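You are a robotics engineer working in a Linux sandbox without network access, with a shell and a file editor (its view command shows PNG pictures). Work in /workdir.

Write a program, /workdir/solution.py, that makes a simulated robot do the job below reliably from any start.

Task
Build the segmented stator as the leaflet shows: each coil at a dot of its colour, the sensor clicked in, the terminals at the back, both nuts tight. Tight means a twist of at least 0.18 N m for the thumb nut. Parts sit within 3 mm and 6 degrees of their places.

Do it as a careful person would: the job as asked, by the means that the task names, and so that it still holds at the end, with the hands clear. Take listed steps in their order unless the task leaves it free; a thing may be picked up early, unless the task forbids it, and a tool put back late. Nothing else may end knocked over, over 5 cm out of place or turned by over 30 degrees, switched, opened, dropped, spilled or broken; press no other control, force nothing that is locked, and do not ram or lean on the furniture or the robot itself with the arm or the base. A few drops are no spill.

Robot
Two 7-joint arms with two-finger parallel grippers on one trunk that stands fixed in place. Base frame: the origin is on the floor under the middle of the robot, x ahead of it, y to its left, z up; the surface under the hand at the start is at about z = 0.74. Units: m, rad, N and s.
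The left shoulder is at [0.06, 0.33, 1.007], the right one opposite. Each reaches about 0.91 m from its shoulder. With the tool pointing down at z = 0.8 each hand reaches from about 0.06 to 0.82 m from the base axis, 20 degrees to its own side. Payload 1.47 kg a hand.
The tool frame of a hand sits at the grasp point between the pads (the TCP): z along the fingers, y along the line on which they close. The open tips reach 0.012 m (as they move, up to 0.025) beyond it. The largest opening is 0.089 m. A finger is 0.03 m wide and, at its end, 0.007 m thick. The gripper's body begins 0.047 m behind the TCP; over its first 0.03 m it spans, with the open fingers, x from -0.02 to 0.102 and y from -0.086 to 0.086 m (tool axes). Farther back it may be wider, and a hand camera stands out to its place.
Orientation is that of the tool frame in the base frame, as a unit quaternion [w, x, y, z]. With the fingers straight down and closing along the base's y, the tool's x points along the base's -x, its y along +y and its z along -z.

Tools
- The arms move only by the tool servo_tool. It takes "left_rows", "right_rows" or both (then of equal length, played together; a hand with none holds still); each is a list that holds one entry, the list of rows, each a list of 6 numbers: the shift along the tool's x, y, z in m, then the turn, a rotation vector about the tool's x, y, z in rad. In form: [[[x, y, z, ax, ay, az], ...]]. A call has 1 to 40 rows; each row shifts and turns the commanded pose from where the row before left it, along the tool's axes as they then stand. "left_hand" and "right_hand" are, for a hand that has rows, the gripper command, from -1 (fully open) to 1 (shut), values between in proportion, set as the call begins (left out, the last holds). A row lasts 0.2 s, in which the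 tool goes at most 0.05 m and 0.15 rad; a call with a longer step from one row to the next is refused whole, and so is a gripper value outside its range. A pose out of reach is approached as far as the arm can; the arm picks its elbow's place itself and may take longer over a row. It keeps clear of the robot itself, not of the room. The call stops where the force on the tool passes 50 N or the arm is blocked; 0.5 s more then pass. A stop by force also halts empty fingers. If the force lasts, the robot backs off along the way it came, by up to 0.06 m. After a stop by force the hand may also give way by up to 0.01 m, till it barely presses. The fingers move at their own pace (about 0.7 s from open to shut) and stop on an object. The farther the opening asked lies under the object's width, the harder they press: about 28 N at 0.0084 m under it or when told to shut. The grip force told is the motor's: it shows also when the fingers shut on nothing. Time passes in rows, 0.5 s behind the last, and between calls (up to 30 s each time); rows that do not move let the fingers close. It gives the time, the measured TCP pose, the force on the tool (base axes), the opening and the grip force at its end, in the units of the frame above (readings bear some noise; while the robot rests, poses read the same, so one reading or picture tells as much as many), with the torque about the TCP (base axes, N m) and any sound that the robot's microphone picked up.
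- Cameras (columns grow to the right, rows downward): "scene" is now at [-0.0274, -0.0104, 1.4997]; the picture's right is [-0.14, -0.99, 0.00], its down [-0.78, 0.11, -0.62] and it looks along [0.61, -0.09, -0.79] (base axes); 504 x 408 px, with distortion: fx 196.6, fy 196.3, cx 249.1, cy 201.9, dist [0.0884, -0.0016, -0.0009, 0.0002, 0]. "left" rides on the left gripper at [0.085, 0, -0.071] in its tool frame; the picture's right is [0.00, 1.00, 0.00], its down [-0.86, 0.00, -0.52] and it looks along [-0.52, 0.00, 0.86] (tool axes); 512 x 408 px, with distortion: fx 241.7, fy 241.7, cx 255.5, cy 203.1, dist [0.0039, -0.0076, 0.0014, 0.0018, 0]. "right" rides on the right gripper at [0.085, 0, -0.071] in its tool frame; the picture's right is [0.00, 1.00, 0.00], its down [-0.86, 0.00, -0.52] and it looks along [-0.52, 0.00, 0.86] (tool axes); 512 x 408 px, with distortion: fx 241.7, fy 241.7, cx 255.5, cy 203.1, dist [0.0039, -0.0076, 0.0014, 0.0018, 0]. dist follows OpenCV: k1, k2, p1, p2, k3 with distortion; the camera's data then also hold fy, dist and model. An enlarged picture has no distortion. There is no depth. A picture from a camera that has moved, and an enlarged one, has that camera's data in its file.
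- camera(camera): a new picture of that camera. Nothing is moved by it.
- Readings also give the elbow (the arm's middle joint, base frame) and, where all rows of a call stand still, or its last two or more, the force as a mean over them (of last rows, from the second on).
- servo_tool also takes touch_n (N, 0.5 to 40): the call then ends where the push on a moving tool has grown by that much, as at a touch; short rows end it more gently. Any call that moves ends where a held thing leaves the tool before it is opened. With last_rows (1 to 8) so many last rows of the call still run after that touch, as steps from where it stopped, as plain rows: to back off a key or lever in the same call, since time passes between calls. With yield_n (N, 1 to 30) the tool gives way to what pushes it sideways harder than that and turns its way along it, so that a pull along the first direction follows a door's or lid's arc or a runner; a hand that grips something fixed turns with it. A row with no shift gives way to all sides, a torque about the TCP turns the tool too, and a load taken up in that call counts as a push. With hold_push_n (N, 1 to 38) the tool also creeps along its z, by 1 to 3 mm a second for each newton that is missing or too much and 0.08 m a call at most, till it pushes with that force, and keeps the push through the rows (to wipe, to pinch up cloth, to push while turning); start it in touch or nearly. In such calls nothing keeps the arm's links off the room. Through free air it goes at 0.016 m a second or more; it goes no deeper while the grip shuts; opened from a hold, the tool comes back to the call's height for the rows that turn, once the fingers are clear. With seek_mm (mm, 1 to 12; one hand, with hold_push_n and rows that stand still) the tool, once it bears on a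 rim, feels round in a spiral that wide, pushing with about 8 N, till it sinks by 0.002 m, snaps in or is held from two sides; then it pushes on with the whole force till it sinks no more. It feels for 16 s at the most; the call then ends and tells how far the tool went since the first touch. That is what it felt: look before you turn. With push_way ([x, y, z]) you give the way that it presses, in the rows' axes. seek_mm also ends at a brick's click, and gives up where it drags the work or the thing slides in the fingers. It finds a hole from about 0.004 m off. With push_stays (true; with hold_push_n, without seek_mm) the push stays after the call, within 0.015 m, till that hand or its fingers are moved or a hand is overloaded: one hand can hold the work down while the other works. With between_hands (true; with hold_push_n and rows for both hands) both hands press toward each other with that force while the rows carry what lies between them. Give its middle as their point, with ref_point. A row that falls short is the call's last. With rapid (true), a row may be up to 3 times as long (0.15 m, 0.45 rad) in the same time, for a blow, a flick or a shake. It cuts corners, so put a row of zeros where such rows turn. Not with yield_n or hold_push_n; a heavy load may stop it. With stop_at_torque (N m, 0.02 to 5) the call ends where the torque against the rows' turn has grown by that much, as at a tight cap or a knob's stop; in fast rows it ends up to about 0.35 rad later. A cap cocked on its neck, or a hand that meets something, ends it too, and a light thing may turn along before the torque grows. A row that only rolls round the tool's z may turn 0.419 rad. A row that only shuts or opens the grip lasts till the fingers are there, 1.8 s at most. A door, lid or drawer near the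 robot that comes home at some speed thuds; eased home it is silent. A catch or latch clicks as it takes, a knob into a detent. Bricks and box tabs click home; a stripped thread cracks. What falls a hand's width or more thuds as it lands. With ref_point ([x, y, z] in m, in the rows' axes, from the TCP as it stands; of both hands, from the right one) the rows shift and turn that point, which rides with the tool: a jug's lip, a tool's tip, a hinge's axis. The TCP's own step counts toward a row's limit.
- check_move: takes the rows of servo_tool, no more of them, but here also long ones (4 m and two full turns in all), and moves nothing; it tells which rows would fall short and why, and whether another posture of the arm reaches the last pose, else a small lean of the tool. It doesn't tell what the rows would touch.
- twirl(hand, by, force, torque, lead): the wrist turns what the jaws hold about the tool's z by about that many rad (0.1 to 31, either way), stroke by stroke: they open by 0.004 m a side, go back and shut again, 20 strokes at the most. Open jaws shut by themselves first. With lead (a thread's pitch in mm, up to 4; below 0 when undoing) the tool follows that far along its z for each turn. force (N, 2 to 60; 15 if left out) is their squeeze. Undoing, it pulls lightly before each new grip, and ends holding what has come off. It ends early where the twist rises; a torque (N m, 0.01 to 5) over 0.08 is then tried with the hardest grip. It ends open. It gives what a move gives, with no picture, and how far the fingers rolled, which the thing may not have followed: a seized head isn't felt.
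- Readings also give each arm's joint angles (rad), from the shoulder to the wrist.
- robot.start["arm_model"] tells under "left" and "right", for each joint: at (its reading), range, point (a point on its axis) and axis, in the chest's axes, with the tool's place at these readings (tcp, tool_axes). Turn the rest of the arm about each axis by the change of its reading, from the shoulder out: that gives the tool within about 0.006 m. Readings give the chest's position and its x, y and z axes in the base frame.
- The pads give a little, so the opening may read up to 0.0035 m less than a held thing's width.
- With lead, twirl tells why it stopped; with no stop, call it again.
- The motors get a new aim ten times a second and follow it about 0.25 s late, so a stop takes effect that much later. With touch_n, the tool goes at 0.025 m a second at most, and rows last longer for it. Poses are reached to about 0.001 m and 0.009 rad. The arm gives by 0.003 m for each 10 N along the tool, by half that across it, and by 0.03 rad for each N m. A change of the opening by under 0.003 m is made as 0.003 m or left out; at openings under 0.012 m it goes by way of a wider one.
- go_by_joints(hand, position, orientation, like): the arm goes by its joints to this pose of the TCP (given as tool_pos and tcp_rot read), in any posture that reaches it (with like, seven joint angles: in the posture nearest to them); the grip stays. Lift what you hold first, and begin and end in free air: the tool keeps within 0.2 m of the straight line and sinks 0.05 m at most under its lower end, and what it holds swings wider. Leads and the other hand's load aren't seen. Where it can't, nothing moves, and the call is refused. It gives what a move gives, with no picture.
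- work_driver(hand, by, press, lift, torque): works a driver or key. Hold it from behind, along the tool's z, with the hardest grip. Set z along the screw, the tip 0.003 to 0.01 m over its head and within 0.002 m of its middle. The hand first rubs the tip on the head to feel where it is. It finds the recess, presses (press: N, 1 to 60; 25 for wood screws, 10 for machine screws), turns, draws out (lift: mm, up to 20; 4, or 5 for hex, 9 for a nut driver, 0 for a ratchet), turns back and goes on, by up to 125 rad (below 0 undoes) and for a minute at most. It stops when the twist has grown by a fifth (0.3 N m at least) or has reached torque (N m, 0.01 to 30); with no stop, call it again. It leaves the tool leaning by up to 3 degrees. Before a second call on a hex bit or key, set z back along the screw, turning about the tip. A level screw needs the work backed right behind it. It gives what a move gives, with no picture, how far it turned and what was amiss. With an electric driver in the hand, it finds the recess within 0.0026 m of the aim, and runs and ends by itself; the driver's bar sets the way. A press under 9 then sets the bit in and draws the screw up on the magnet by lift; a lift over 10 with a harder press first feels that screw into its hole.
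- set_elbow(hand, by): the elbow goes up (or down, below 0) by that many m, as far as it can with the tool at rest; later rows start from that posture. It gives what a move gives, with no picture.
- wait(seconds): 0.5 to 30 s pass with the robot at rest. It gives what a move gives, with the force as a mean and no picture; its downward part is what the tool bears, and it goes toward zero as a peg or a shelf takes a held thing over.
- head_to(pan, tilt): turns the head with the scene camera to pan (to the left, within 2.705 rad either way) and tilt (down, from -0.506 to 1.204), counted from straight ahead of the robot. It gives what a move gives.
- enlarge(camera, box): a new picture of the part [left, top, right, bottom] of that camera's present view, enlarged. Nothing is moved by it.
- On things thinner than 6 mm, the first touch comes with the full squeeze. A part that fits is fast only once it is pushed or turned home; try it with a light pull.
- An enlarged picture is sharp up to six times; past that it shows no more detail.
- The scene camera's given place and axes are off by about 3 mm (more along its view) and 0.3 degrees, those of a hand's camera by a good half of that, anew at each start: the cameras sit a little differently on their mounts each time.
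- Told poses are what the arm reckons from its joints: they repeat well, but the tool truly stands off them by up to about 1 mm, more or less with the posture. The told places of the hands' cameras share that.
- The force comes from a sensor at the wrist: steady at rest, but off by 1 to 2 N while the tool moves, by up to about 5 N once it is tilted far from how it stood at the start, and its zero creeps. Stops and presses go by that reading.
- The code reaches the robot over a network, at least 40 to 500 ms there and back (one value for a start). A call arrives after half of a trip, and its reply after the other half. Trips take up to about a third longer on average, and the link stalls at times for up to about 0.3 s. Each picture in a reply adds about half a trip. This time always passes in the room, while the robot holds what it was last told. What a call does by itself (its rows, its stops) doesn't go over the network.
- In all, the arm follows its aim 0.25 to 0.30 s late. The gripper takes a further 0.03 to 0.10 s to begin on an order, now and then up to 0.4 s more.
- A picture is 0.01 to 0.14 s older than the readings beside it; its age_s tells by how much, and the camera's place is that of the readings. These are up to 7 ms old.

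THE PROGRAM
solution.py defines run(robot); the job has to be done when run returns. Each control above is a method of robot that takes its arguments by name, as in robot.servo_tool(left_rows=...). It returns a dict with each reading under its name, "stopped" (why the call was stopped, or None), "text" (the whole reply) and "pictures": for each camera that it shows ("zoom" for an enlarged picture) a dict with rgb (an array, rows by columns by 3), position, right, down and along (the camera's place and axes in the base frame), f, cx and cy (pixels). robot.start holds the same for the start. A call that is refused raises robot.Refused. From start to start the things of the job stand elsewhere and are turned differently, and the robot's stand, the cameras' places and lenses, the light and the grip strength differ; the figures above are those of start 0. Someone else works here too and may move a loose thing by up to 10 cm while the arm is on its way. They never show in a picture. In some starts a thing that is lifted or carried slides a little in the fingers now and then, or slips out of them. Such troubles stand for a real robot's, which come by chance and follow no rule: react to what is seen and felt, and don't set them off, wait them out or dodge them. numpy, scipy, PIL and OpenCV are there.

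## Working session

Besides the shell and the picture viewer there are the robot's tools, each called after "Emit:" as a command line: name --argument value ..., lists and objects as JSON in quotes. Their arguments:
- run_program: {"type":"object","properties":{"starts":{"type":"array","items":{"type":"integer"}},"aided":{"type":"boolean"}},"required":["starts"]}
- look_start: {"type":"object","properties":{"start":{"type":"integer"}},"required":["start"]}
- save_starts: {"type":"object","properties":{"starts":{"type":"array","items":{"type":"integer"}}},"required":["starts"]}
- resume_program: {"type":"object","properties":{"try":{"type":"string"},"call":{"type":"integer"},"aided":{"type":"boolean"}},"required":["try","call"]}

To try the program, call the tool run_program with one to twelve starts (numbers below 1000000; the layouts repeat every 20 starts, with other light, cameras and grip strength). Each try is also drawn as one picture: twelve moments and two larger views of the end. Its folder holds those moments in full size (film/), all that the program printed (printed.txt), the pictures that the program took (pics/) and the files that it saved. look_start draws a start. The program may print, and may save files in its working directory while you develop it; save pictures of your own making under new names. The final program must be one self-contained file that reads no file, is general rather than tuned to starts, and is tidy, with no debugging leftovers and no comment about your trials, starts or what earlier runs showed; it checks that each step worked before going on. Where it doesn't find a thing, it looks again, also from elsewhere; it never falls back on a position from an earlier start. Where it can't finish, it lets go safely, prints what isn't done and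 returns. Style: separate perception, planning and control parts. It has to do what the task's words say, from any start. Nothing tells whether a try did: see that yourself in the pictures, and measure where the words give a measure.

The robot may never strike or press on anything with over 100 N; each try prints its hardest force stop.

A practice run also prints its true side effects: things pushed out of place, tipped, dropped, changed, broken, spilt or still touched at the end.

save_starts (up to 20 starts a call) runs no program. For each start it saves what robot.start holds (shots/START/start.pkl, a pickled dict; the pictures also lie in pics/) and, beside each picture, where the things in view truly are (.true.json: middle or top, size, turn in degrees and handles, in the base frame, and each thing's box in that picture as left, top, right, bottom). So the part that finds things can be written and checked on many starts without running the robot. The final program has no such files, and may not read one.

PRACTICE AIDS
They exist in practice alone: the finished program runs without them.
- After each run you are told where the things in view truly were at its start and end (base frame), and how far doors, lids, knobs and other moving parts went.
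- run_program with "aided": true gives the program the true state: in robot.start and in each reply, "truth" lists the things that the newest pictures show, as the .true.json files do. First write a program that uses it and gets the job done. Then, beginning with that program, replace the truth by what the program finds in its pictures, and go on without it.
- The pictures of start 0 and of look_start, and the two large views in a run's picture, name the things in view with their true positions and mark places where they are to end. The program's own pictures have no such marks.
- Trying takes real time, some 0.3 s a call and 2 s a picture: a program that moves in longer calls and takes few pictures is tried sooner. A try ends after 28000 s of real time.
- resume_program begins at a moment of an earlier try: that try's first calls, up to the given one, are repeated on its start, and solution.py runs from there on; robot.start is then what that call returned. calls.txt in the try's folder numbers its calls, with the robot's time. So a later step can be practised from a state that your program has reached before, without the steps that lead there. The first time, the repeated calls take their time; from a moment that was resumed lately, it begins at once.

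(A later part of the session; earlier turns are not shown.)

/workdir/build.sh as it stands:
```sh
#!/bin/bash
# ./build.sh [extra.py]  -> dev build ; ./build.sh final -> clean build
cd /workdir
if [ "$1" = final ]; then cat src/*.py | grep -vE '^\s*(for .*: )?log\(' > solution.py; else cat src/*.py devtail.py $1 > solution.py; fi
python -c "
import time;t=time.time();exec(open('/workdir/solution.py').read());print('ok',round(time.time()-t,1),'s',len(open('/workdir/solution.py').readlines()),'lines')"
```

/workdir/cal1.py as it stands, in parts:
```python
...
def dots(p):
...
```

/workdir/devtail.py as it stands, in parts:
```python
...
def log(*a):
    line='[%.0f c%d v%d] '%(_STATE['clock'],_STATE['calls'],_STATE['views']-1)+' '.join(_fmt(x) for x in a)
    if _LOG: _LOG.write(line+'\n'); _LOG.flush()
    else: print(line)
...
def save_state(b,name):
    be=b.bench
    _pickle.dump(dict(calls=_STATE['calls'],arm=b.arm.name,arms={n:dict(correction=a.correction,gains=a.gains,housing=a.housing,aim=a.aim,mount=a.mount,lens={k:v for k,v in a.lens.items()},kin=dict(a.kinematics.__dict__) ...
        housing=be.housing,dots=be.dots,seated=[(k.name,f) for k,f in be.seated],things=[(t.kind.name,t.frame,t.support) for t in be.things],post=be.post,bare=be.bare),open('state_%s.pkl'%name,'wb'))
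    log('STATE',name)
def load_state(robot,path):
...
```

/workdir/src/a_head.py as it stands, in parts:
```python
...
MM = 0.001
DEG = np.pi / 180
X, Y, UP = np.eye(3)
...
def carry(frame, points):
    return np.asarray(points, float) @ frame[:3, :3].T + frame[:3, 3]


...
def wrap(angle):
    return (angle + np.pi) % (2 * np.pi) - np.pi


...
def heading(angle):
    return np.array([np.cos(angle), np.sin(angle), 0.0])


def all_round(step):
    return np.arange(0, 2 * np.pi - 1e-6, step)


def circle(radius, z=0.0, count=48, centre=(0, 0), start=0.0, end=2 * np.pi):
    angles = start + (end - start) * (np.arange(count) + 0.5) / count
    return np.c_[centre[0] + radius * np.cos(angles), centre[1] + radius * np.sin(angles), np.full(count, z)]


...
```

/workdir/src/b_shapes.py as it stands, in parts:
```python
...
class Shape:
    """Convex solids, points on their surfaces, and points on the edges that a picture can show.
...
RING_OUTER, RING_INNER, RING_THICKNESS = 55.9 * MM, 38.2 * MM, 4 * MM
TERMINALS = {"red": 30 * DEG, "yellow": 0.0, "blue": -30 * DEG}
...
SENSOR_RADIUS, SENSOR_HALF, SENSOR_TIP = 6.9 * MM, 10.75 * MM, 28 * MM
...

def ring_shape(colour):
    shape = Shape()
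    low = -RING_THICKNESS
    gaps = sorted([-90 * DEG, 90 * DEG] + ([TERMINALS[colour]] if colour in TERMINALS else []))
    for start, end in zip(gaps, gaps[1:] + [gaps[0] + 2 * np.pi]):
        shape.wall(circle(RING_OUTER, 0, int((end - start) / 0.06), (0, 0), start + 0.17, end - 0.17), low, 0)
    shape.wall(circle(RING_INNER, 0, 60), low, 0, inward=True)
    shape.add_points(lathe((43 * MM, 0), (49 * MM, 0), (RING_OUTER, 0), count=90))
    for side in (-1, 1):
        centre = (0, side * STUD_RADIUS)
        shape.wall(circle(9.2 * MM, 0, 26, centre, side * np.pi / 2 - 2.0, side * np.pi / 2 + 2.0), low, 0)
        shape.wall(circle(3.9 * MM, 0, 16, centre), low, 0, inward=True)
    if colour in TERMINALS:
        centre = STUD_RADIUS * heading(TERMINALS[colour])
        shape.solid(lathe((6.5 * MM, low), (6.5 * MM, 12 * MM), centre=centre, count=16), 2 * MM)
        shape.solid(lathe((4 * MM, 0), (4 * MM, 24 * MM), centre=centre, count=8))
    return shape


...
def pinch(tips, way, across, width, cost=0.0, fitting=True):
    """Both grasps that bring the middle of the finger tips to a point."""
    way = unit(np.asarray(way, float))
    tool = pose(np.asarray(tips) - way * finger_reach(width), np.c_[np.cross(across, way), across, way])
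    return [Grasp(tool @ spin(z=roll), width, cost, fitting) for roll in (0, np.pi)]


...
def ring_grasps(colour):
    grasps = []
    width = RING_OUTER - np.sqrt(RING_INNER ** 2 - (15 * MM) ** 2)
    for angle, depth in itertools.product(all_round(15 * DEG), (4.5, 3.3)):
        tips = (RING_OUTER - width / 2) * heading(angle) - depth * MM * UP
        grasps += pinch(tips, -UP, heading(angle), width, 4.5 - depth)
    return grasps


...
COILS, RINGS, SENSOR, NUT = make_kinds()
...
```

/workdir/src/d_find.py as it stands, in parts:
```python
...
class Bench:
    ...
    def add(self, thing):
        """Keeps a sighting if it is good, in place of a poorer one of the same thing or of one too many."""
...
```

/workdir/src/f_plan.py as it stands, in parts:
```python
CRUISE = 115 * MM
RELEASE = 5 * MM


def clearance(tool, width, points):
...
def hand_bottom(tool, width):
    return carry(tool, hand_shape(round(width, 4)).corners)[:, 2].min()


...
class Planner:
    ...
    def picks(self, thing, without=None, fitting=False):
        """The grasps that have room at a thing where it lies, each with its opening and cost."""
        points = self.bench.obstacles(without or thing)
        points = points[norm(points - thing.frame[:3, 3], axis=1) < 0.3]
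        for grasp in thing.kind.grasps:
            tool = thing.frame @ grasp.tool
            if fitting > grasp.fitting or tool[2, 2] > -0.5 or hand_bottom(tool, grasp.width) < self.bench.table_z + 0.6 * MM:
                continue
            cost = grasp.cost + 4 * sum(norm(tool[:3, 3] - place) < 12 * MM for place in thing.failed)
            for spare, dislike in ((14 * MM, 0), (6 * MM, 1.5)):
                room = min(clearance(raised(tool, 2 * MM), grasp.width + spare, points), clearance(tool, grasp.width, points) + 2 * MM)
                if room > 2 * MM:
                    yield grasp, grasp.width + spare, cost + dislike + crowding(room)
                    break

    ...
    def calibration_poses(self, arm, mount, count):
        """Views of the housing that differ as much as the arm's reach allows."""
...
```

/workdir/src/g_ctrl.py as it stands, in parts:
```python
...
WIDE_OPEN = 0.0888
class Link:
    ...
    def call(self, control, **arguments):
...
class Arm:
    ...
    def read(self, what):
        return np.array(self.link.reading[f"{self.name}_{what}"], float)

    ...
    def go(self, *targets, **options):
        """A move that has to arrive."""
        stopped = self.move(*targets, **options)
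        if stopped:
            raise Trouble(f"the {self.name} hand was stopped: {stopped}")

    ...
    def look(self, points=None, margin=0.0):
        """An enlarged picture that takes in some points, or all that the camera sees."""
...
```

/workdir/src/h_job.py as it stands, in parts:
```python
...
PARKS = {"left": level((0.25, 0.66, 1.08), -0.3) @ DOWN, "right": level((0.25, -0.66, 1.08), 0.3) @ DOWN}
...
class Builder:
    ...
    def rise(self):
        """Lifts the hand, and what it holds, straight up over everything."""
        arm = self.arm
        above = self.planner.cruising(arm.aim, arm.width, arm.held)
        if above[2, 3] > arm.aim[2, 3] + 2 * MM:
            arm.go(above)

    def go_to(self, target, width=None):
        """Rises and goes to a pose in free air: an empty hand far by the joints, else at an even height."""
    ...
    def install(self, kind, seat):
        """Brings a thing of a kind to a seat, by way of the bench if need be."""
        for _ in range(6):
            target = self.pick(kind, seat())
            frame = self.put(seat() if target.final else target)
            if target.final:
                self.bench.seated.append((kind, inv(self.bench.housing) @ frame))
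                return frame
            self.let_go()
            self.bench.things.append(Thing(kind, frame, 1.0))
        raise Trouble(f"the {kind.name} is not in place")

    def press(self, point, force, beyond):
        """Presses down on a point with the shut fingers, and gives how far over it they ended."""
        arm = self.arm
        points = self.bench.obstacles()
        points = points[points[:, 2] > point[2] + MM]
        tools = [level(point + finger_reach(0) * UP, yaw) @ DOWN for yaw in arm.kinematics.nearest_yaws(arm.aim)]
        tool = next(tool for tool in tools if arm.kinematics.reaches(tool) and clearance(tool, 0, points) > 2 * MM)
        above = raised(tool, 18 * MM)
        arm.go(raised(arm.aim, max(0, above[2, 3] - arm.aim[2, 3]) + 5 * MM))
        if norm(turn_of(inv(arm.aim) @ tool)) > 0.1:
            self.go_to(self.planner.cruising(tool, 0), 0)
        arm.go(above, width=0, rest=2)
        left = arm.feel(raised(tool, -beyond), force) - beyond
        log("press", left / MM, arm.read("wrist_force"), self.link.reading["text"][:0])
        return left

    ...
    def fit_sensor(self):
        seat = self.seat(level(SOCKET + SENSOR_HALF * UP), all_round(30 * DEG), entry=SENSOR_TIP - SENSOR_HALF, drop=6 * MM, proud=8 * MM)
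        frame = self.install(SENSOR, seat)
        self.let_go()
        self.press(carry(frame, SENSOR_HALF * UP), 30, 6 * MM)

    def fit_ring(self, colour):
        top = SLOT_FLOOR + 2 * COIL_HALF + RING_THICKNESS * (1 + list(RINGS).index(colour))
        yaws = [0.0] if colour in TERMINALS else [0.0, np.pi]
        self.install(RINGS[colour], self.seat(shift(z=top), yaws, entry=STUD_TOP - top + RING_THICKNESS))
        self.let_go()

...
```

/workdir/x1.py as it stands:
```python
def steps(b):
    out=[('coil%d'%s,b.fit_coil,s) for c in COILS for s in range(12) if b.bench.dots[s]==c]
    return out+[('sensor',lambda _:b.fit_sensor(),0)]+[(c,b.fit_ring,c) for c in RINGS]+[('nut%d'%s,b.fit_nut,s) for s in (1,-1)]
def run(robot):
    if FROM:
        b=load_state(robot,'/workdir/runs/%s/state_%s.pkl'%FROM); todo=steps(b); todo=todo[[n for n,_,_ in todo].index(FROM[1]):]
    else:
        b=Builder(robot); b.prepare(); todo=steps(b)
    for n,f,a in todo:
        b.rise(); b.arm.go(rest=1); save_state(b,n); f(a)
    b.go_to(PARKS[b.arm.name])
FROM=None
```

```bash
cd /workdir && ls runs; ls runs/014_start9 | head -50; tail -30 runs/014_start9/log.txt; grep -n -i -E "sound|click|hear" runs/014_start9/texts.txt | cut -c1-200 | head -20
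```

```text
002_start1
003_start0
004_start0
005_start0
006_start0
007_start0
008_start17
008_start4
008_start5
008_start6
009_start0
009_start1
009_start10
009_start11
009_start14
009_start2
009_start3
009_start8
010_start0
011_start0
012_start0
013_start0
014_start9
calls.txt
film
film.png
log.txt
pics
printed.txt
solution.py
state_black.pkl
state_coil0.pkl
state_coil1.pkl
state_coil10.pkl
state_coil11.pkl
state_coil2.pkl
state_coil3.pkl
state_coil4.pkl
state_coil5.pkl
state_coil6.pkl
state_coil7.pkl
state_coil8.pkl
state_coil9.pkl
state_red.pkl
state_sensor.pkl
texts.txt
v0.pkl
v1.pkl
v10.pkl
v11.pkl
v12.pkl
v13.pkl
v14.pkl
v15.pkl
v16.pkl
v17.pkl
v18.pkl
v19.pkl
v2.pkl
v20.pkl
v21.pkl
v22.pkl
v23.pkl
v24.pkl
v25.pkl
v26.pkl
v27.pkl
v28.pkl
v29.pkl
v3.pkl
v30.pkl
v31.pkl
v32.pkl
[450 c271 v54] put (0, 0) height 10.00 left -0.15 [0.1, -0.8, -1.5] [-0.18, 0.34]
[455 c275 v54] press -0.19 [-1.2, 1.5, 6.1] 
[457 c277 v54] STATE coil8
[463 c281 v56] seen blue coil <[434.9, 238.5, 770.0] y-4.8 t0.1> 0.8698 [-0.41, 0.18, 0.52]
[470 c285 v56] grip blue coil left 0.60 1.85 left -0.26 width 24.00 [0.1, -0.4, -0.1] [0.24, 0.01, 0.01, 2.54, 0.0, 0.59, 1.74]
[478 c289 v57] held 0.7727 [-0.52, -0.09, 0.08] [-0.35, -0.09, 0.01] 24.00 [0.61, 0.66, 0.33, 1.38, -0.22, 1.13, 0.71]
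[478 c289 v57] dots 5 [0.16, -0.12, -0.0] -0.00 0.02
[479 c290 v57] entry [0.49, 1.0, 0.55]
[482 c291 v57] put (0, 0) height 10.00 left 1.15 [-1.2, -0.5, -0.8] [-0.41, 0.41]
[487 c295 v57] press -0.29 [-1.2, 1.2, 4.5] 
[489 c297 v57] STATE sensor
[494 c301 v59] seen sensor <[269.7, -68.1, 747.9] y-102.4 t91.9> 1.00 [-0.21, 0.33, -1.56]
[494 c301 v59] post None
[508 c306 v59] grip sensor left 1.00 1.42 left 1.51 width 14.00 [0.1, -0.7, 0.1] [0.87, 0.25, 0.01, 2.51, 1.84, 0.64, -2.62]
[516 c310 v60] held 0.96 [1.02, 0.18, 0.13] [-0.03, -0.06, 0.03] 14.00 [1.24, 0.59, -0.06, 1.74, -0.85, 1.13, -0.93]
[516 c310 v60] dots 3 [-0.13, -0.09, -0.08] 0.04 0.10
[519 c311 v60] entry [0.28, 0.36, 0.17]
[521 c312 v60] put (0, 0) height 0.00 left 19.08 [0.2, -0.9, -0.5] [0.54, 0.41]
[521 c313 v60] entry [0.17, 0.35, -0.17]
[523 c314 v60] put (1, 0) height 0.00 left 2.38 [-1.2, 0.2, 3.8] [0.23, 0.12]
[534 c321 v60] press 1.41 [-1.3, 2.8, 10.6] 
[536 c323 v60] STATE black
[540 c327 v62] seen black ring <[387.8, -318.5, 758.4] y-4.5 t0.3> 0.7873 [-0.0214, -0.7185, 0.9371]
[548 c331 v62] grip black ring left 0.00 0.19 left -0.03 width 20.40 [0.5, -0.7, 0.5] [1.07, 0.96, 0.05, 1.13, -0.04, 1.05, -1.58]
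[553 c335 v63] held 0.7988 [-0.64, -0.21, -0.14] [0.23, -0.4, -0.48] 20.40 [0.78, 0.44, -0.01, 1.72, 0.01, 0.98, -1.85]
[553 c335 v63] dots 6 [-0.26, 0.03, 0.06] 0.05 0.14
[554 c336 v63] entry [-0.11, -1.02, 0.13]
[557 c337 v63] put (0, 0) height 1.00 left -0.59 [1.9, 0.5, -1.6] [-0.14, -0.24]
[560 c340 v63] STATE red
[570 c346 v65] seen red ring <[342.4, -539.7, 753.7] y-179.2 t6.4> 0.8371 [-1.11, 1.13, -1.98]
```

```bash
cd /workdir && grep -n -A25 "== c321 " runs/014_start9/texts.txt | cut -c1-260 | head -60; grep -v -E "^(left_|right_|clock|chest|head pan|==)" runs/014_start9/texts.txt | sed 's/[0-9.-]\+/N/g' | cut -c1-200 | sort | uniq -c | sort -rn | head -20
```

```text
5900:== c321 servo_tool {'left_rows': 7, 'touch_n': 30}
5901-clock: 534.1
5902-left_tool_pos: [0.4271, -0.1107, 0.8357]
5903-left_tcp_rot: [0.001, 0.258, 0.966, -0.002]
5904-left_wrist_force: [-1.3, 2.8, 10.6]
5905-left_ft_torque: [0.2, 0.24, 0.0]
5906-left_width: 0.0
5907-left_finger_force: 21.9
5908-left_joint angles: [0.867, 0.487, 0.009, 1.777, -0.003, 0.873, -2.786]
5909-left_elbow: [0.1781, 0.1899, 1.2411]
5910-right_tool_pos: [0.2497, -0.6596, 1.0799]
5911-right_tcp_rot: [0.001, -0.15, 0.989, -0.001]
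5912-right_wrist_force: [-0.3, 0.7, -0.1]
5913-right_ft_torque: [-0.08, -0.05, -0.01]
5914-right_width: 0.0888
5915-right_finger_force: 0.1
5916-right_joint angles: [-1.026, -0.333, -0.017, 2.053, -0.005, 1.421, 1.798]
5917-right_elbow: [0.0348, -0.291, 1.3011]
5918-left joints allow a turn about the tool's z of: [0.873, -6.283]
5919-chest position: [-0.0002, -0.0, 1.007]
5920-chest axes: [[1.0, 0.0, 0.0002], [0.0, 1.0, -0.0001], [-0.0002, 0.0001, 1.0]]
5921-head pan, tilt: [-0.29, 0.993]
5922-== c322 servo_tool {'left_rows': 2}
5923-clock: 535.1
5924-left_tool_pos: [0.426, -0.1105, 0.8797]
5925-left_tcp_rot: [0.001, 0.258, 0.966, -0.002]
    234 left joints allow a turn about the tool's z of: [N, N]
     66 N times; it has an f, cx and cy of its own
      9 right joints allow a turn about the tool's z of: [N, N]
      5 stopped in row N (left hand): the force on the tool changed by as much as was asked; the commanded pose now lies on the row's line, as far along as the tool got
      2 stopped in row N (right hand): the force on the tool changed by as much as was asked; the commanded pose now lies on the row's line, as far along as the tool got
```

View /workdir/runs/014_start9/film.png

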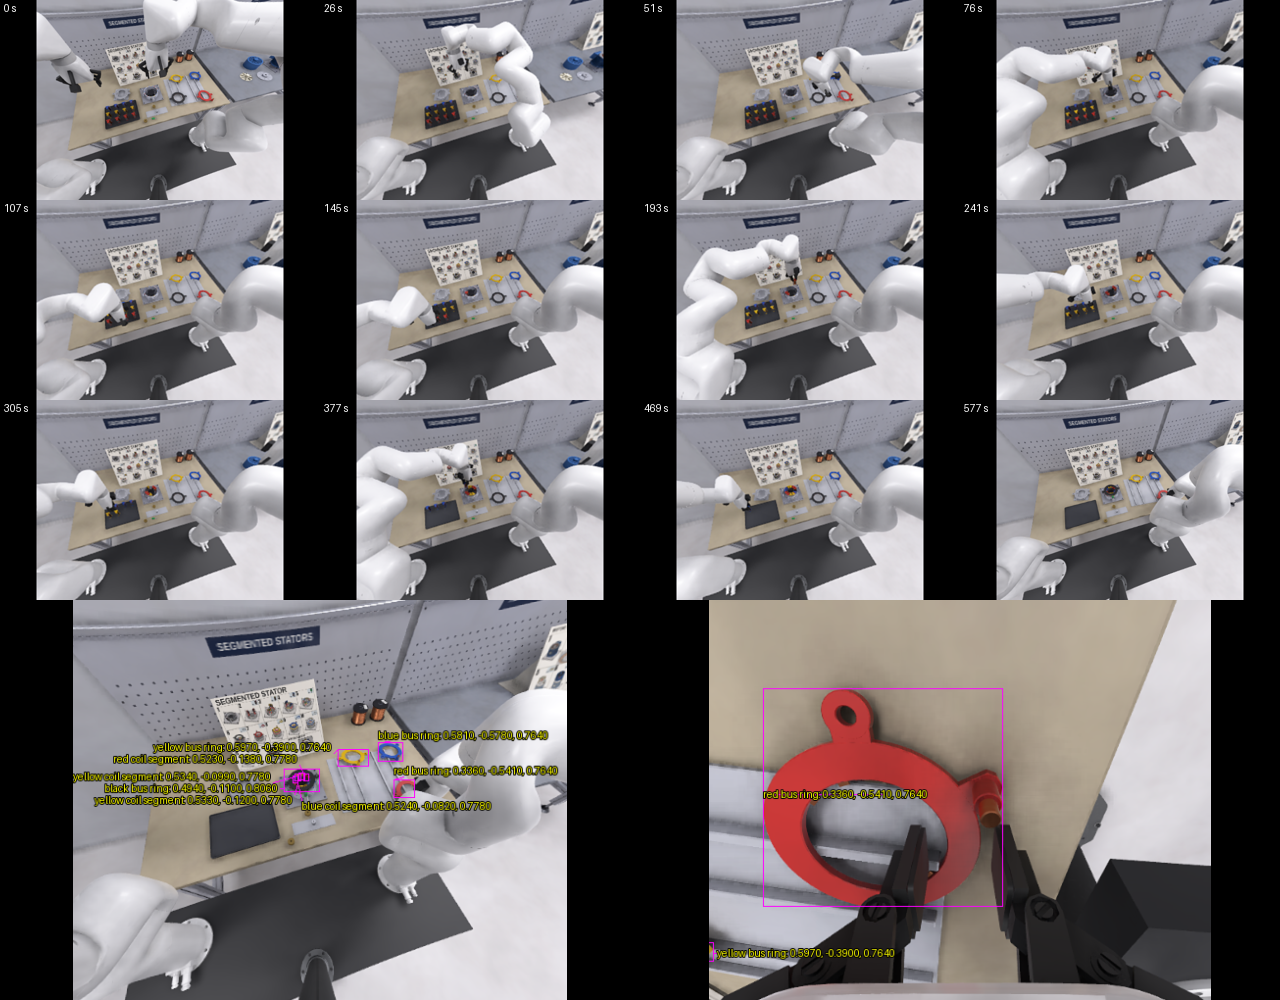

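```bash
cd /workdir; ls my | head -80; sed -n 305,325p runs/014_start9/calls.txt | cut -c1-220; cat vv.py
```

```text
a.png
b.png
e0.npy
eL.npy
eR.npy
rights.png
starts0.png
starts12.png
starts16.png
starts4.png
starts8.png
305 507.3 s servo_tool
306 508.4 s servo_tool
307 510.2 s servo_tool
308 515.4 s servo_tool
309 516.5 s servo_tool
310 516.6 s enlarge
311 519.3 s servo_tool
312 520.6 s servo_tool
313 521.4 s servo_tool
314 523.3 s servo_tool
315 524.8 s servo_tool
316 526.0 s servo_tool
317 526.9 s servo_tool
318 529.6 s go_by_joints
319 530.7 s servo_tool
320 532.0 s servo_tool
321 534.1 s servo_tool
322 535.1 s servo_tool
323 536.0 s servo_tool
324 538.8 s go_by_joints
325 538.9 s enlarge
from dev import *
run=sys.argv[1]; cols=int(sys.argv[2]); sc=float(sys.argv[3])
sheet([draw(RV(run,int(i)),(),sc,text=i) for i in sys.argv[4:]],cols)
```

```bash
cd /workdir && python vv.py 014_start9 3 0.8 59 60 63 64 65 2>&1 | tail -3
```

```text
(no output)
```

View /workdir/my/a.png

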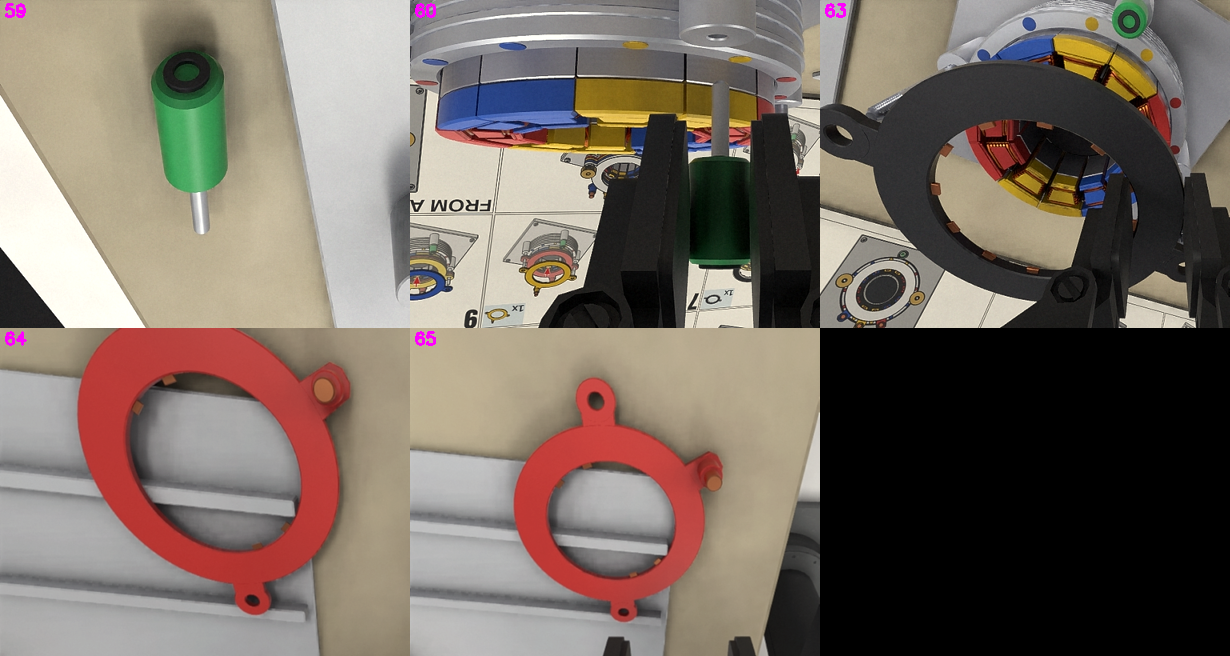

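```bash
cd /workdir && python - <<'E'
import re
p='src/h_job.py'; s=open(p).read()
s=s.replace("self.press(carry(frame, SENSOR_HALF * UP), 30, 6 * MM)","self.press(carry(frame, SENSOR_HALF * UP), 28, 30 * MM)")
s=s.replace('''log("press", left / MM, arm.read("wrist_force"), self.link.reading["text"][:0])''','''log("press", left / MM, arm.read("wrist_force"), self.link.reading["text"].split("head pan")[1][20:], list(self.link.reading))''')
open(p,'w').write(s)
p='src/f_plan.py'; s=open(p).read()
s=s.replace('''            for spare, dislike in ((14 * MM, 0), (6 * MM, 1.5)):''','''            if thing.kind in RINGS.values():
                cost += max(0.0, self.bench.table_z + RAIL_HEIGHT - hand_bottom(tool, grasp.width + 14 * MM)) / (2 * MM)
            for spare, dislike in ((14 * MM, 0), (6 * MM, 1.5)):''')
s=s.replace("RELEASE = 5 * MM\n","RELEASE = 5 * MM\nRAIL_HEIGHT = 14 * MM\n")
open(p,'w').write(s)
E
sed -i "s/^FROM=.*/FROM=('014_start9','sensor')/" x1.py; ./build.sh x1.py
```

```text
ok 0.5 s 1717 lines
```

Emit:
resume_program --try "014_start9" --call 297

```text
start 9: the program crashed; ended at 610 s after 68 calls; force stops 0; side effects: sg bus yellow is still touched; picture: runs/015_start9/film.png
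truly, at the start (base frame, m): red coil segment middle [0.322, 0.236, 0.77], turned 1.0 degrees; red coil segment middle [0.324, 0.178, 0.77], turned 4.0 degrees; yellow coil segment middle [0.378, 0.237, 0.77], turned -2.0 degrees; yellow coil segment middle [0.38, 0.179, 0.77], turned 1.0 degrees; blue coil segment middle [0.434, 0.239, 0.77], turned -5.0 degrees; blue coil segment middle [0.436, 0.181, 0.77], turned -2.0 degrees; red coil segment middle [0.325, 0.12, 0.77], turned 7.0 degrees; red coil segment middle [0.326, 0.062, 0.77], turned 10.0 degrees; yellow coil segment middle [0.381, 0.121, 0.77], turned 4.0 degrees; yellow coil segment middle [0.382, 0.063, 0.77], turned 7.0 degrees; blue coil segment middle [0.437, 0.123, 0.77], turned 1.0 degrees; blue coil segment middle [0.438, 0.065, 0.77], turned 4.0 degrees; black bus ring middle [0.387, -0.318, 0.756], turned -95.0 degrees; red bus ring middle [0.338, -0.543, 0.766], turned 91.0 degrees; yellow bus ring middle [0.597, -0.39, 0.764], turned 90.0 degrees; blue bus ring middle [0.581, -0.578, 0.764], turned 120.0 degrees
truly, at the end (base frame, m): red coil segment middle [0.523, -0.138, 0.778], turned -44.0 degrees; red coil segment middle [0.506, -0.149, 0.778], turned -75.0 degrees; yellow coil segment middle [0.533, -0.12, 0.778], turned -15.0 degrees; yellow coil segment middle [0.457, -0.12, 0.778], turned -165.0 degrees; blue coil segment middle [0.484, -0.148, 0.778], turned -104.0 degrees; blue coil segment middle [0.467, -0.138, 0.778], turned -136.0 degrees; red coil segment middle [0.467, -0.081, 0.778], turned 135.0 degrees; red coil segment middle [0.484, -0.071, 0.778], turned 106.0 degrees; yellow coil segment middle [0.456, -0.099, 0.778], turned 165.0 degrees; yellow coil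 segment middle [0.534, -0.099, 0.778], turned 15.0 degrees; blue coil segment middle [0.505, -0.071, 0.778], turned 75.0 degrees; blue coil segment middle [0.524, -0.082, 0.778], turned 44.0 degrees; black bus ring middle [0.494, -0.109, 0.806], turned -90.0 degrees; red bus ring middle [0.5, -0.11, 0.823], turned -90.0 degrees; yellow bus ring middle [0.596, -0.394, 0.772], turned 89.0 degrees; blue bus ring middle [0.581, -0.578, 0.764], turned 120.0 degrees
Traceback (most recent call last):
  File "solution.py", line 1715, in run
    b.rise(); b.arm.go(rest=1); save_state(b,n); f(a)
                                                 ~^^^
  File "solution.py", line 1641, in fit_ring
    self.install(RINGS[colour], self.seat(shift(z=top), yaws, entry=STUD_TOP - top + RING_THICKNESS))
    ~~~~~~~~~~~~^^^^^^^^^^^^^^^^^^^^^^^^^^^^^^^^^^^^^^^^^^^^^^^^^^^^^^^^^^^^^^^^^^^^^^^^^^^^^^^^^^^^^
  File "solution.py", line 1596, in install
    target = self.pick(kind, seat())
  File "solution.py", line 1536, in pick
    self.grip(thing, plan)
    ~~~~~~~~~^^^^^^^^^^^^^
  File "solution.py", line 1507, in grip
    raise Trouble(f"the fingers met something {left / MM:.0f} mm over their place at the {kind.name}")
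<run_path>.Trouble: the fingers met something 7 mm over their place at the yellow ring
```

```bash
cd /workdir && cat runs/015_start9/log.txt | cut -c1-700; ls runs/015_start9 | tr '\n' ' '
```

```text
[490 c298 v-1] STATE sensor
[495 c302 v1] seen sensor <[269.3, -68.9, 747.1] y-100.2 t92.2> 1.00 [-0.6, -0.51, -2.29]
[495 c302 v1] post None
[509 c307 v1] grip sensor left 1.00 1.42 left 2.48 width 14.00 [0.3, -0.8, 0.5] [0.87, 0.25, 0.01, 2.51, 1.85, 0.65, -2.63]
[518 c311 v2] held 0.7407 [0.16, -0.01, -0.19] [-0.05, -0.08, 0.05] 14.00 [0.98, 0.36, 0.12, 2.12, -1.33, 0.74, -0.98]
[518 c311 v2] dots 3 [-0.17, -0.28, -0.0] 0.04 0.14
[519 c312 v2] entry [-0.1316, -0.3604, 0.79]
[521 c313 v2] put (0, 0) height 0.00 left 2.48 [0.3, -0.1, 2.2] [-0.12, -0.06]
[531 c319 v2] press 0.21 [0.4, -0.3, 0.5] 3]
heard: snap
stopped in row 11 (left hand): the force on the tool changed by as much as was asked; the commanded pose now lies on the row's line, as far along as the tool got ['stopped', 'text', 'clock', 'left_tool_pos', 'left_tcp_rot', 'left_wrist_force', 'left_mean force', 'left_ft_torque', 'left_width', 'left_finger_force', 'left_joint angles', 'left_elbow', 'right_tool_pos', 'right_tcp_rot', 'right_wrist_force', 'right_mean force', 'right_ft_torque', 'right_width', 'right_finger_force', 'right_joint angles', 'right_elbow', "left joints allow a turn about the tool's z of", 'chest position', 'chest axes', 'head pan, tilt', 'pictures', 'arm_model', '4.74 times; it has an f, cx and cy of its own', '3.68 
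[533 c321 v2] STATE black
[537 c325 v4] seen black ring <[388.1, -318.4, 758.7] y-4.5 t0.5> 0.8126 [0.25, -0.67, 1.19]
[545 c329 v4] grip black ring left 0.00 0.19 left -0.42 width 20.40 [0.7, -0.8, 1.1] [1.07, 0.97, 0.05, 1.12, -0.04, 1.06, -1.58]
[550 c333 v5] held 0.7818 [-0.38, -0.21, 0.15] [0.4, -0.59, -0.28] 20.40 [0.78, 0.44, -0.0, 1.72, 0.0, 0.99, -1.85]
[550 c333 v5] dots 5 [-0.17, -0.13, 0.04] -0.08 0.07
[552 c334 v5] entry [-0.98, -0.5, -0.42]
[554 c335 v5] put (0, 0) height 1.00 left -0.10 [3.3, -0.3, -0.7] [-0.11, 0.34]
[558 c338 v5] STATE red
[570 c344 v7] seen red ring <[341.8, -539.9, 753.5] y-179.1 t7.4> 0.7758 [-1.69, 0.95, -2.14]
[579 c349 v7] grip red ring right 0.00 0.8849 left 1.16 width 20.40 [-0.4, 0.5, 0.2] [-0.59, 0.03, 0.04, 2.66, 0.28, 0.41, 0.21]
[589 c353 v8] held 0.8552 [0.28, 0.98, -0.05] [-0.32, -0.34, 0.6] 20.40 [0.07, 0.03, 0.39, 2.28, -0.02, 0.82, -1.61]
[589 c353 v8] dots 3 [-0.07, 0.18, -0.02] 0.04 0.05
[590 c354 v8] entry [1.7, -0.42, 0.71]
[593 c355 v8] put (0, 0) height 0.00 left 2.00 [-0.1, 1.0, 0.2] [0.91, -0.25]
[597 c358 v8] STATE yellow
[604 c362 v10] seen yellow ring <[604.7, -389.1, 752.2] y-179.7 t9.3> 0.8191 [-0.718, 0.6486, 0.7604]
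calls.txt film film.png log.txt pics printed.txt solution.py state_black.pkl state_red.pkl state_sensor.pkl state_yellow.pkl texts.txt v0.pkl v1.pkl v10.pkl v2.pkl v3.pkl v4.pkl v5.pkl v6.pkl v7.pkl v8.pkl v9.pkl 
```

View /workdir/runs/015_start9/film.png

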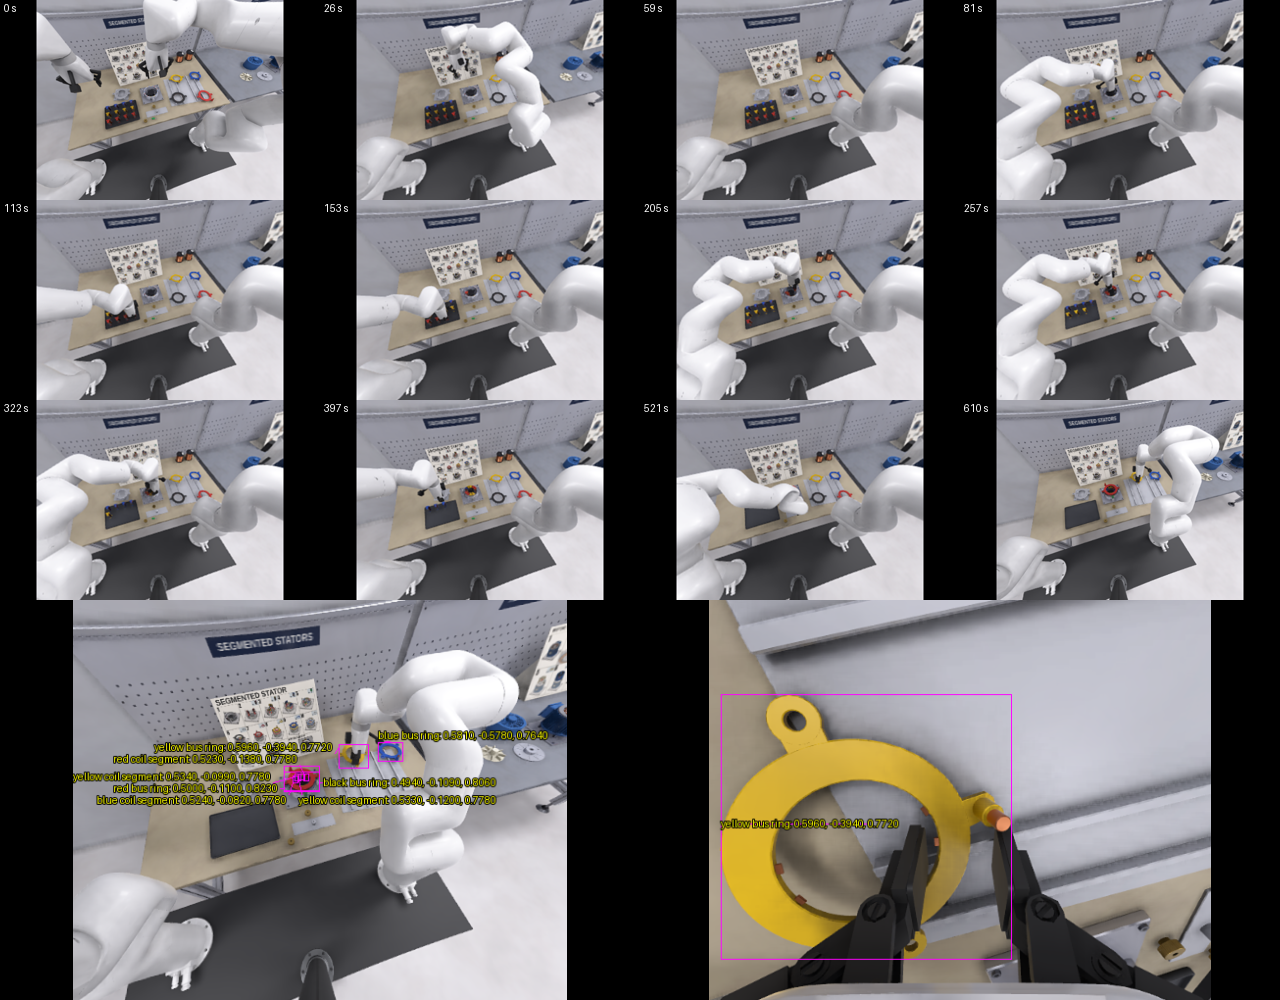

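```bash
cd /workdir && tail -3 runs/015_start9/calls.txt; python - <<'E'
p='src/b_shapes.py'; s=open(p).read()
s=s.replace('''    for angle, depth in itertools.product(all_round(15 * DEG), (4.5, 3.3)):
        tips = (RING_OUTER - width / 2) * heading(angle) - depth * MM * UP
        grasps += pinch(tips, -UP, heading(angle), width, 4.5 - depth)
''','''    for angle, depth in itertools.product(all_round(15 * DEG), (4.5, 3.3)):
        if np.abs(wrap(angle - lug_angles(colour))).min() > 29 * DEG:
            tips = (RING_OUTER - width / 2) * heading(angle) - depth * MM * UP
            grasps += pinch(tips, -UP, heading(angle), width, 4.5 - depth)
''')
s=s.replace('''def ring_shape(colour):
    shape = Shape()
    low = -RING_THICKNESS
    gaps = sorted([-90 * DEG, 90 * DEG] + ([TERMINALS[colour]] if colour in TERMINALS else []))
    for start, end in zip(gaps, gaps[1:] + [gaps[0] + 2 * np.pi]):
''','''def lug_angles(colour):
    """Where a ring has its ears and its terminal."""
    return np.sort([-90 * DEG, 90 * DEG] + ([TERMINALS[colour]] if colour in TERMINALS else []))


def ring_shape(colour):
    shape = Shape()
    low, lugs = -RING_THICKNESS, lug_angles(colour)
    for start, end in zip(lugs, [*lugs[1:], lugs[0] + 2 * np.pi]):
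''')
open(p,'w').write(s)
p='src/h_job.py'; s=open(p).read()
s=s.replace(''', self.link.reading["text"].split("head pan")[1][20:], list(self.link.reading))''',''', "heard" in self.link.reading["text"])''')
s=s.replace('''        for _ in range(6):
            reply = self.link.call("twirl"''','''        arm.look(carry(arm.pose @ arm.held.in_tool, NUT.shape.points), 0.02)
        for _ in range(6):
            reply = self.link.call("twirl"''')
open(p,'w').write(s)
E
sed -i "s/^FROM=.*/FROM=('015_start9','yellow')/" x1.py; ./build.sh x1.py
```

```text
363 604.9 s servo_tool
364 606.0 s servo_tool
365 609.5 s servo_tool
ok 0.7 s 1723 lines
```

Emit:
resume_program --try "015_start9" --call 358

```text
start 9: the program crashed; ended at 637 s after 24 calls; force stops 0; side effects: sg bus yellow is still touched; picture: runs/016_start9/film.png
truly, at the start (base frame, m): red coil segment middle [0.322, 0.236, 0.77], turned 1.0 degrees; red coil segment middle [0.324, 0.178, 0.77], turned 4.0 degrees; yellow coil segment middle [0.378, 0.237, 0.77], turned -2.0 degrees; yellow coil segment middle [0.38, 0.179, 0.77], turned 1.0 degrees; blue coil segment middle [0.434, 0.239, 0.77], turned -5.0 degrees; blue coil segment middle [0.436, 0.181, 0.77], turned -2.0 degrees; red coil segment middle [0.325, 0.12, 0.77], turned 7.0 degrees; red coil segment middle [0.326, 0.062, 0.77], turned 10.0 degrees; yellow coil segment middle [0.381, 0.121, 0.77], turned 4.0 degrees; yellow coil segment middle [0.382, 0.063, 0.77], turned 7.0 degrees; blue coil segment middle [0.437, 0.123, 0.77], turned 1.0 degrees; blue coil segment middle [0.438, 0.065, 0.77], turned 4.0 degrees; black bus ring middle [0.387, -0.318, 0.756], turned -95.0 degrees; red bus ring middle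 [0.338, -0.543, 0.766], turned 91.0 degrees; yellow bus ring middle [0.597, -0.39, 0.764], turned 90.0 degrees; blue bus ring middle [0.581, -0.578, 0.764], turned 120.0 degrees
truly, at the end (base frame, m): red coil segment middle [0.523, -0.138, 0.778], turned -44.0 degrees; red coil segment middle [0.506, -0.149, 0.778], turned -75.0 degrees; yellow coil segment middle [0.533, -0.12, 0.778], turned -15.0 degrees; yellow coil segment middle [0.457, -0.12, 0.778], turned -165.0 degrees; blue coil segment middle [0.484, -0.148, 0.778], turned -104.0 degrees; blue coil segment middle [0.467, -0.138, 0.778], turned -136.0 degrees; red coil segment middle [0.467, -0.081, 0.778], turned 135.0 degrees; red coil segment middle [0.484, -0.071, 0.778], turned 106.0 degrees; yellow coil segment middle [0.456, -0.099, 0.778], turned 165.0 degrees; yellow coil segment middle [0.534, -0.099, 0.778], turned 15.0 degrees; blue coil segment middle [0.505, -0.071, 0.778], turned 75.0 degrees; blue coil segment middle [0.524, -0.082, 0.778], turned 44.0 degrees; black bus ring middle [0.494, -0.11, 0.807], turned -90.0 degrees; red bus ring middle [0.5, -0.11, 0.824], turned -90.0 degrees; yellow bus ring middle [0.504, -0.109, 0.829], turned -90.0 degrees; blue bus ring middle [0.581, -0.578, 0.764], turned 120.0 degrees
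Traceback (most recent call last):
  File "solution.py", line 1721, in run
    b.rise(); b.arm.go(rest=1); save_state(b,n); f(a)
                                                 ~^^^
  File "solution.py", line 1646, in fit_ring
    self.install(RINGS[colour], self.seat(shift(z=top), yaws, entry=STUD_TOP - top + RING_THICKNESS))
    ~~~~~~~~~~~~^^^^^^^^^^^^^^^^^^^^^^^^^^^^^^^^^^^^^^^^^^^^^^^^^^^^^^^^^^^^^^^^^^^^^^^^^^^^^^^^^^^^^
  File "solution.py", line 1602, in install
    frame = self.put(seat() if target.final else target)
  File "solution.py", line 1591, in put
    raise Trouble(f"the {held.kind.name} stops {left / MM:.0f} mm short of its place")
<run_path>.Trouble: the yellow ring stops 3 mm short of its place
```

```bash
cd /workdir && cat runs/016_start9/log.txt | cut -c1-300; python vv.py 016_start9 3 1 0 1 2
```

```text
[598 c359 v-1] STATE yellow
[605 c363 v1] seen yellow ring <[604.8, -389.0, 752.2] y-179.7 t9.2> 0.8283 [-0.7004, 0.7011, 0.7374]
[612 c368 v1] grip yellow ring right 0.00 1.47 left 1.71 width 20.40 [1.1, -0.1, 2.0] [-0.06, 0.5, -0.03, 1.9, 0.08, 0.9, 1.95]
[620 c372 v2] held 0.8122 [0.06, 0.51, 1.38] [-0.92, -2.12, -3.5] 20.40 [-0.08, 0.28, 0.51, 1.99, -0.18, 0.92, -0.53]
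[622 c373 v2] entry [0.0478, -0.6671, 0.7827]
[624 c374 v2] put (0, 0) height 0.00 left 3.08 [-0.1, 0.9, 0.4] [0.7, -0.49]
[625 c375 v2] entry [-0.64, 0.31, -1.12]
[628 c376 v2] put (1, 0) height 0.00 left 3.38 [-0.4, 0.9, 0.6] [0.1, -0.19]
[629 c377 v2] entry [-0.35, 0.46, -0.56]
[631 c378 v2] put (-1, 0) height 0.00 left 3.18 [0.6, 0.8, 0.5] [0.8, 0.01]
[632 c379 v2] entry [-0.95, 0.66, -0.26]
[634 c380 v2] put (0, 1) height 0.00 left 29.58 [-0.3, -0.1, 0.2] [0.4, -0.09]
[634 c381 v2] entry [-0.96, 1.16, -0.53]
[637 c382 v2] put (0, -1) height 0.00 left 3.48 [-0.1, 1.3, 1.1] [0.1, 0.21]
```

View /workdir/runs/016_start9/film.png

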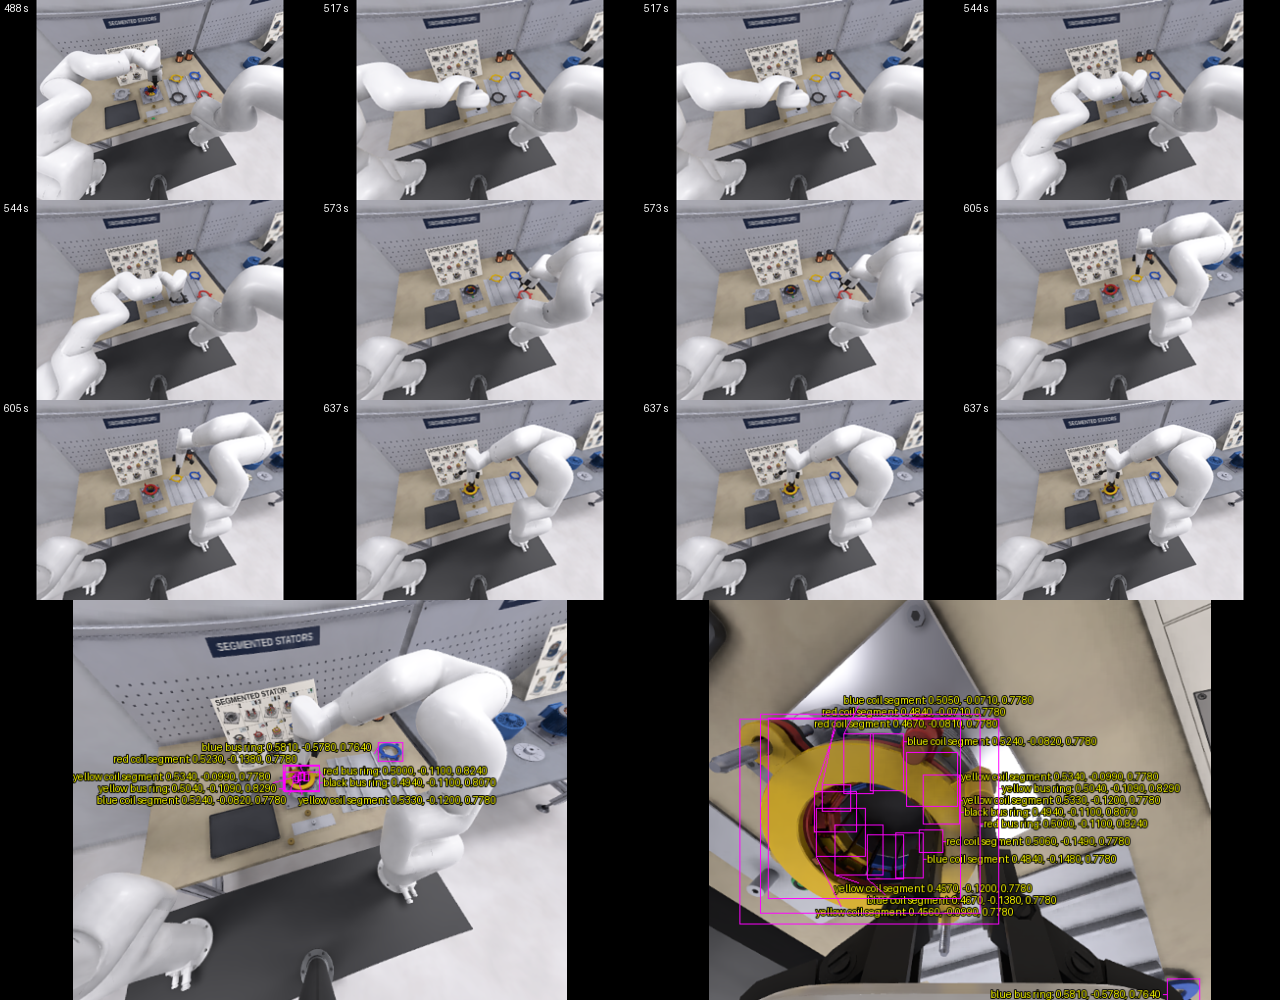

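```bash
cd /workdir && python - <<'E'
import json,glob
seen=set()
for f in sorted(glob.glob('shots/*/pics/*.true.json')):
    d=json.load(open(f))
    items=d if isinstance(d,list) else d.get('things',d)
    for t in items:
        if 'ring' in t['name']:
            k=(t['name'],tuple(t['size']),t['middle'][2] if 'middle' in t else None)
            if k not in seen: seen.add(k)
for k in sorted(seen,key=lambda k:(k[0],k[1][2])): print(k)
print(t)
E
```

```text
('black bus ring', (0.15, 0.11, 0.005), None)
('blue bus ring', (0.15, 0.12, 0.029), None)
('red bus ring', (0.15, 0.12, 0.029), None)
('yellow bus ring', (0.15, 0.128, 0.029), None)
{'name': 'blue bus ring', 'centre': [0.581, -0.578, 0.764], 'size': [0.15, 0.12, 0.029], 'yaw': 120.0, 'tilt': 7, 'foot_top_z': [0.739, 0.788], 'box': [311, 145, 336, 164]}
```

```bash
cd /workdir && python - <<'E'
import json,glob
seen=set()
for f in sorted(glob.glob('shots/*/pics/*.true.json')):
    d=json.load(open(f))
    items=d if isinstance(d,list) else d.get('things',d)
    for t in items:
        if 'ring' in t['name'] and t.get('tilt',0)<1:
            seen.add((t['name'],tuple(t['foot_top_z']),t['centre'][2]))
print(seen)
p='src/h_job.py'; s=open(p).read()
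s=s.replace("RING_THICKNESS * (1 + list","5 * MM * (1 + list")
open(p,'w').write(s)
E
cat > x2.py <<'E'
def steps(b):
    out=[('coil%d'%s,b.fit_coil,s) for c in COILS for s in range(12) if b.bench.dots[s]==c]
    return out+[('sensor',lambda _:b.fit_sensor(),0)]+[(c,b.fit_ring,c) for c in RINGS]+[('nut%d'%s,b.fit_nut,s) for s in (1,-1)]
def run(robot):
    b=load_state(robot,'/workdir/runs/%s/state_%s.pkl'%FROM); todo=steps(b); todo=todo[[n for n,_,_ in todo].index(FROM[1]):]
    for n,f,a in todo:
        b.rise(); b.arm.go(rest=1); save_state(b,n); f(a)
        if n in ('yellow','grey'):
            for tool in b.planner.calibration_poses(b.arm.name,b.arm.mount,4):
                b.go_to(tool,WIDE_OPEN); b.arm.look(carry(b.bench.housing,circle(0.075,0.03)),0.01); log('view',n)
    b.go_to(PARKS[b.arm.name])
FROM=('015_start9','yellow')
E
./build.sh x2.py
```

```text
{('black bus ring', (0.754, 0.759), 0.756), ('yellow bus ring', (0.754, 0.783), 0.768), ('red bus ring', (0.754, 0.783), 0.768), ('blue bus ring', (0.754, 0.783), 0.768)}
ok 0.5 s 1723 lines
```

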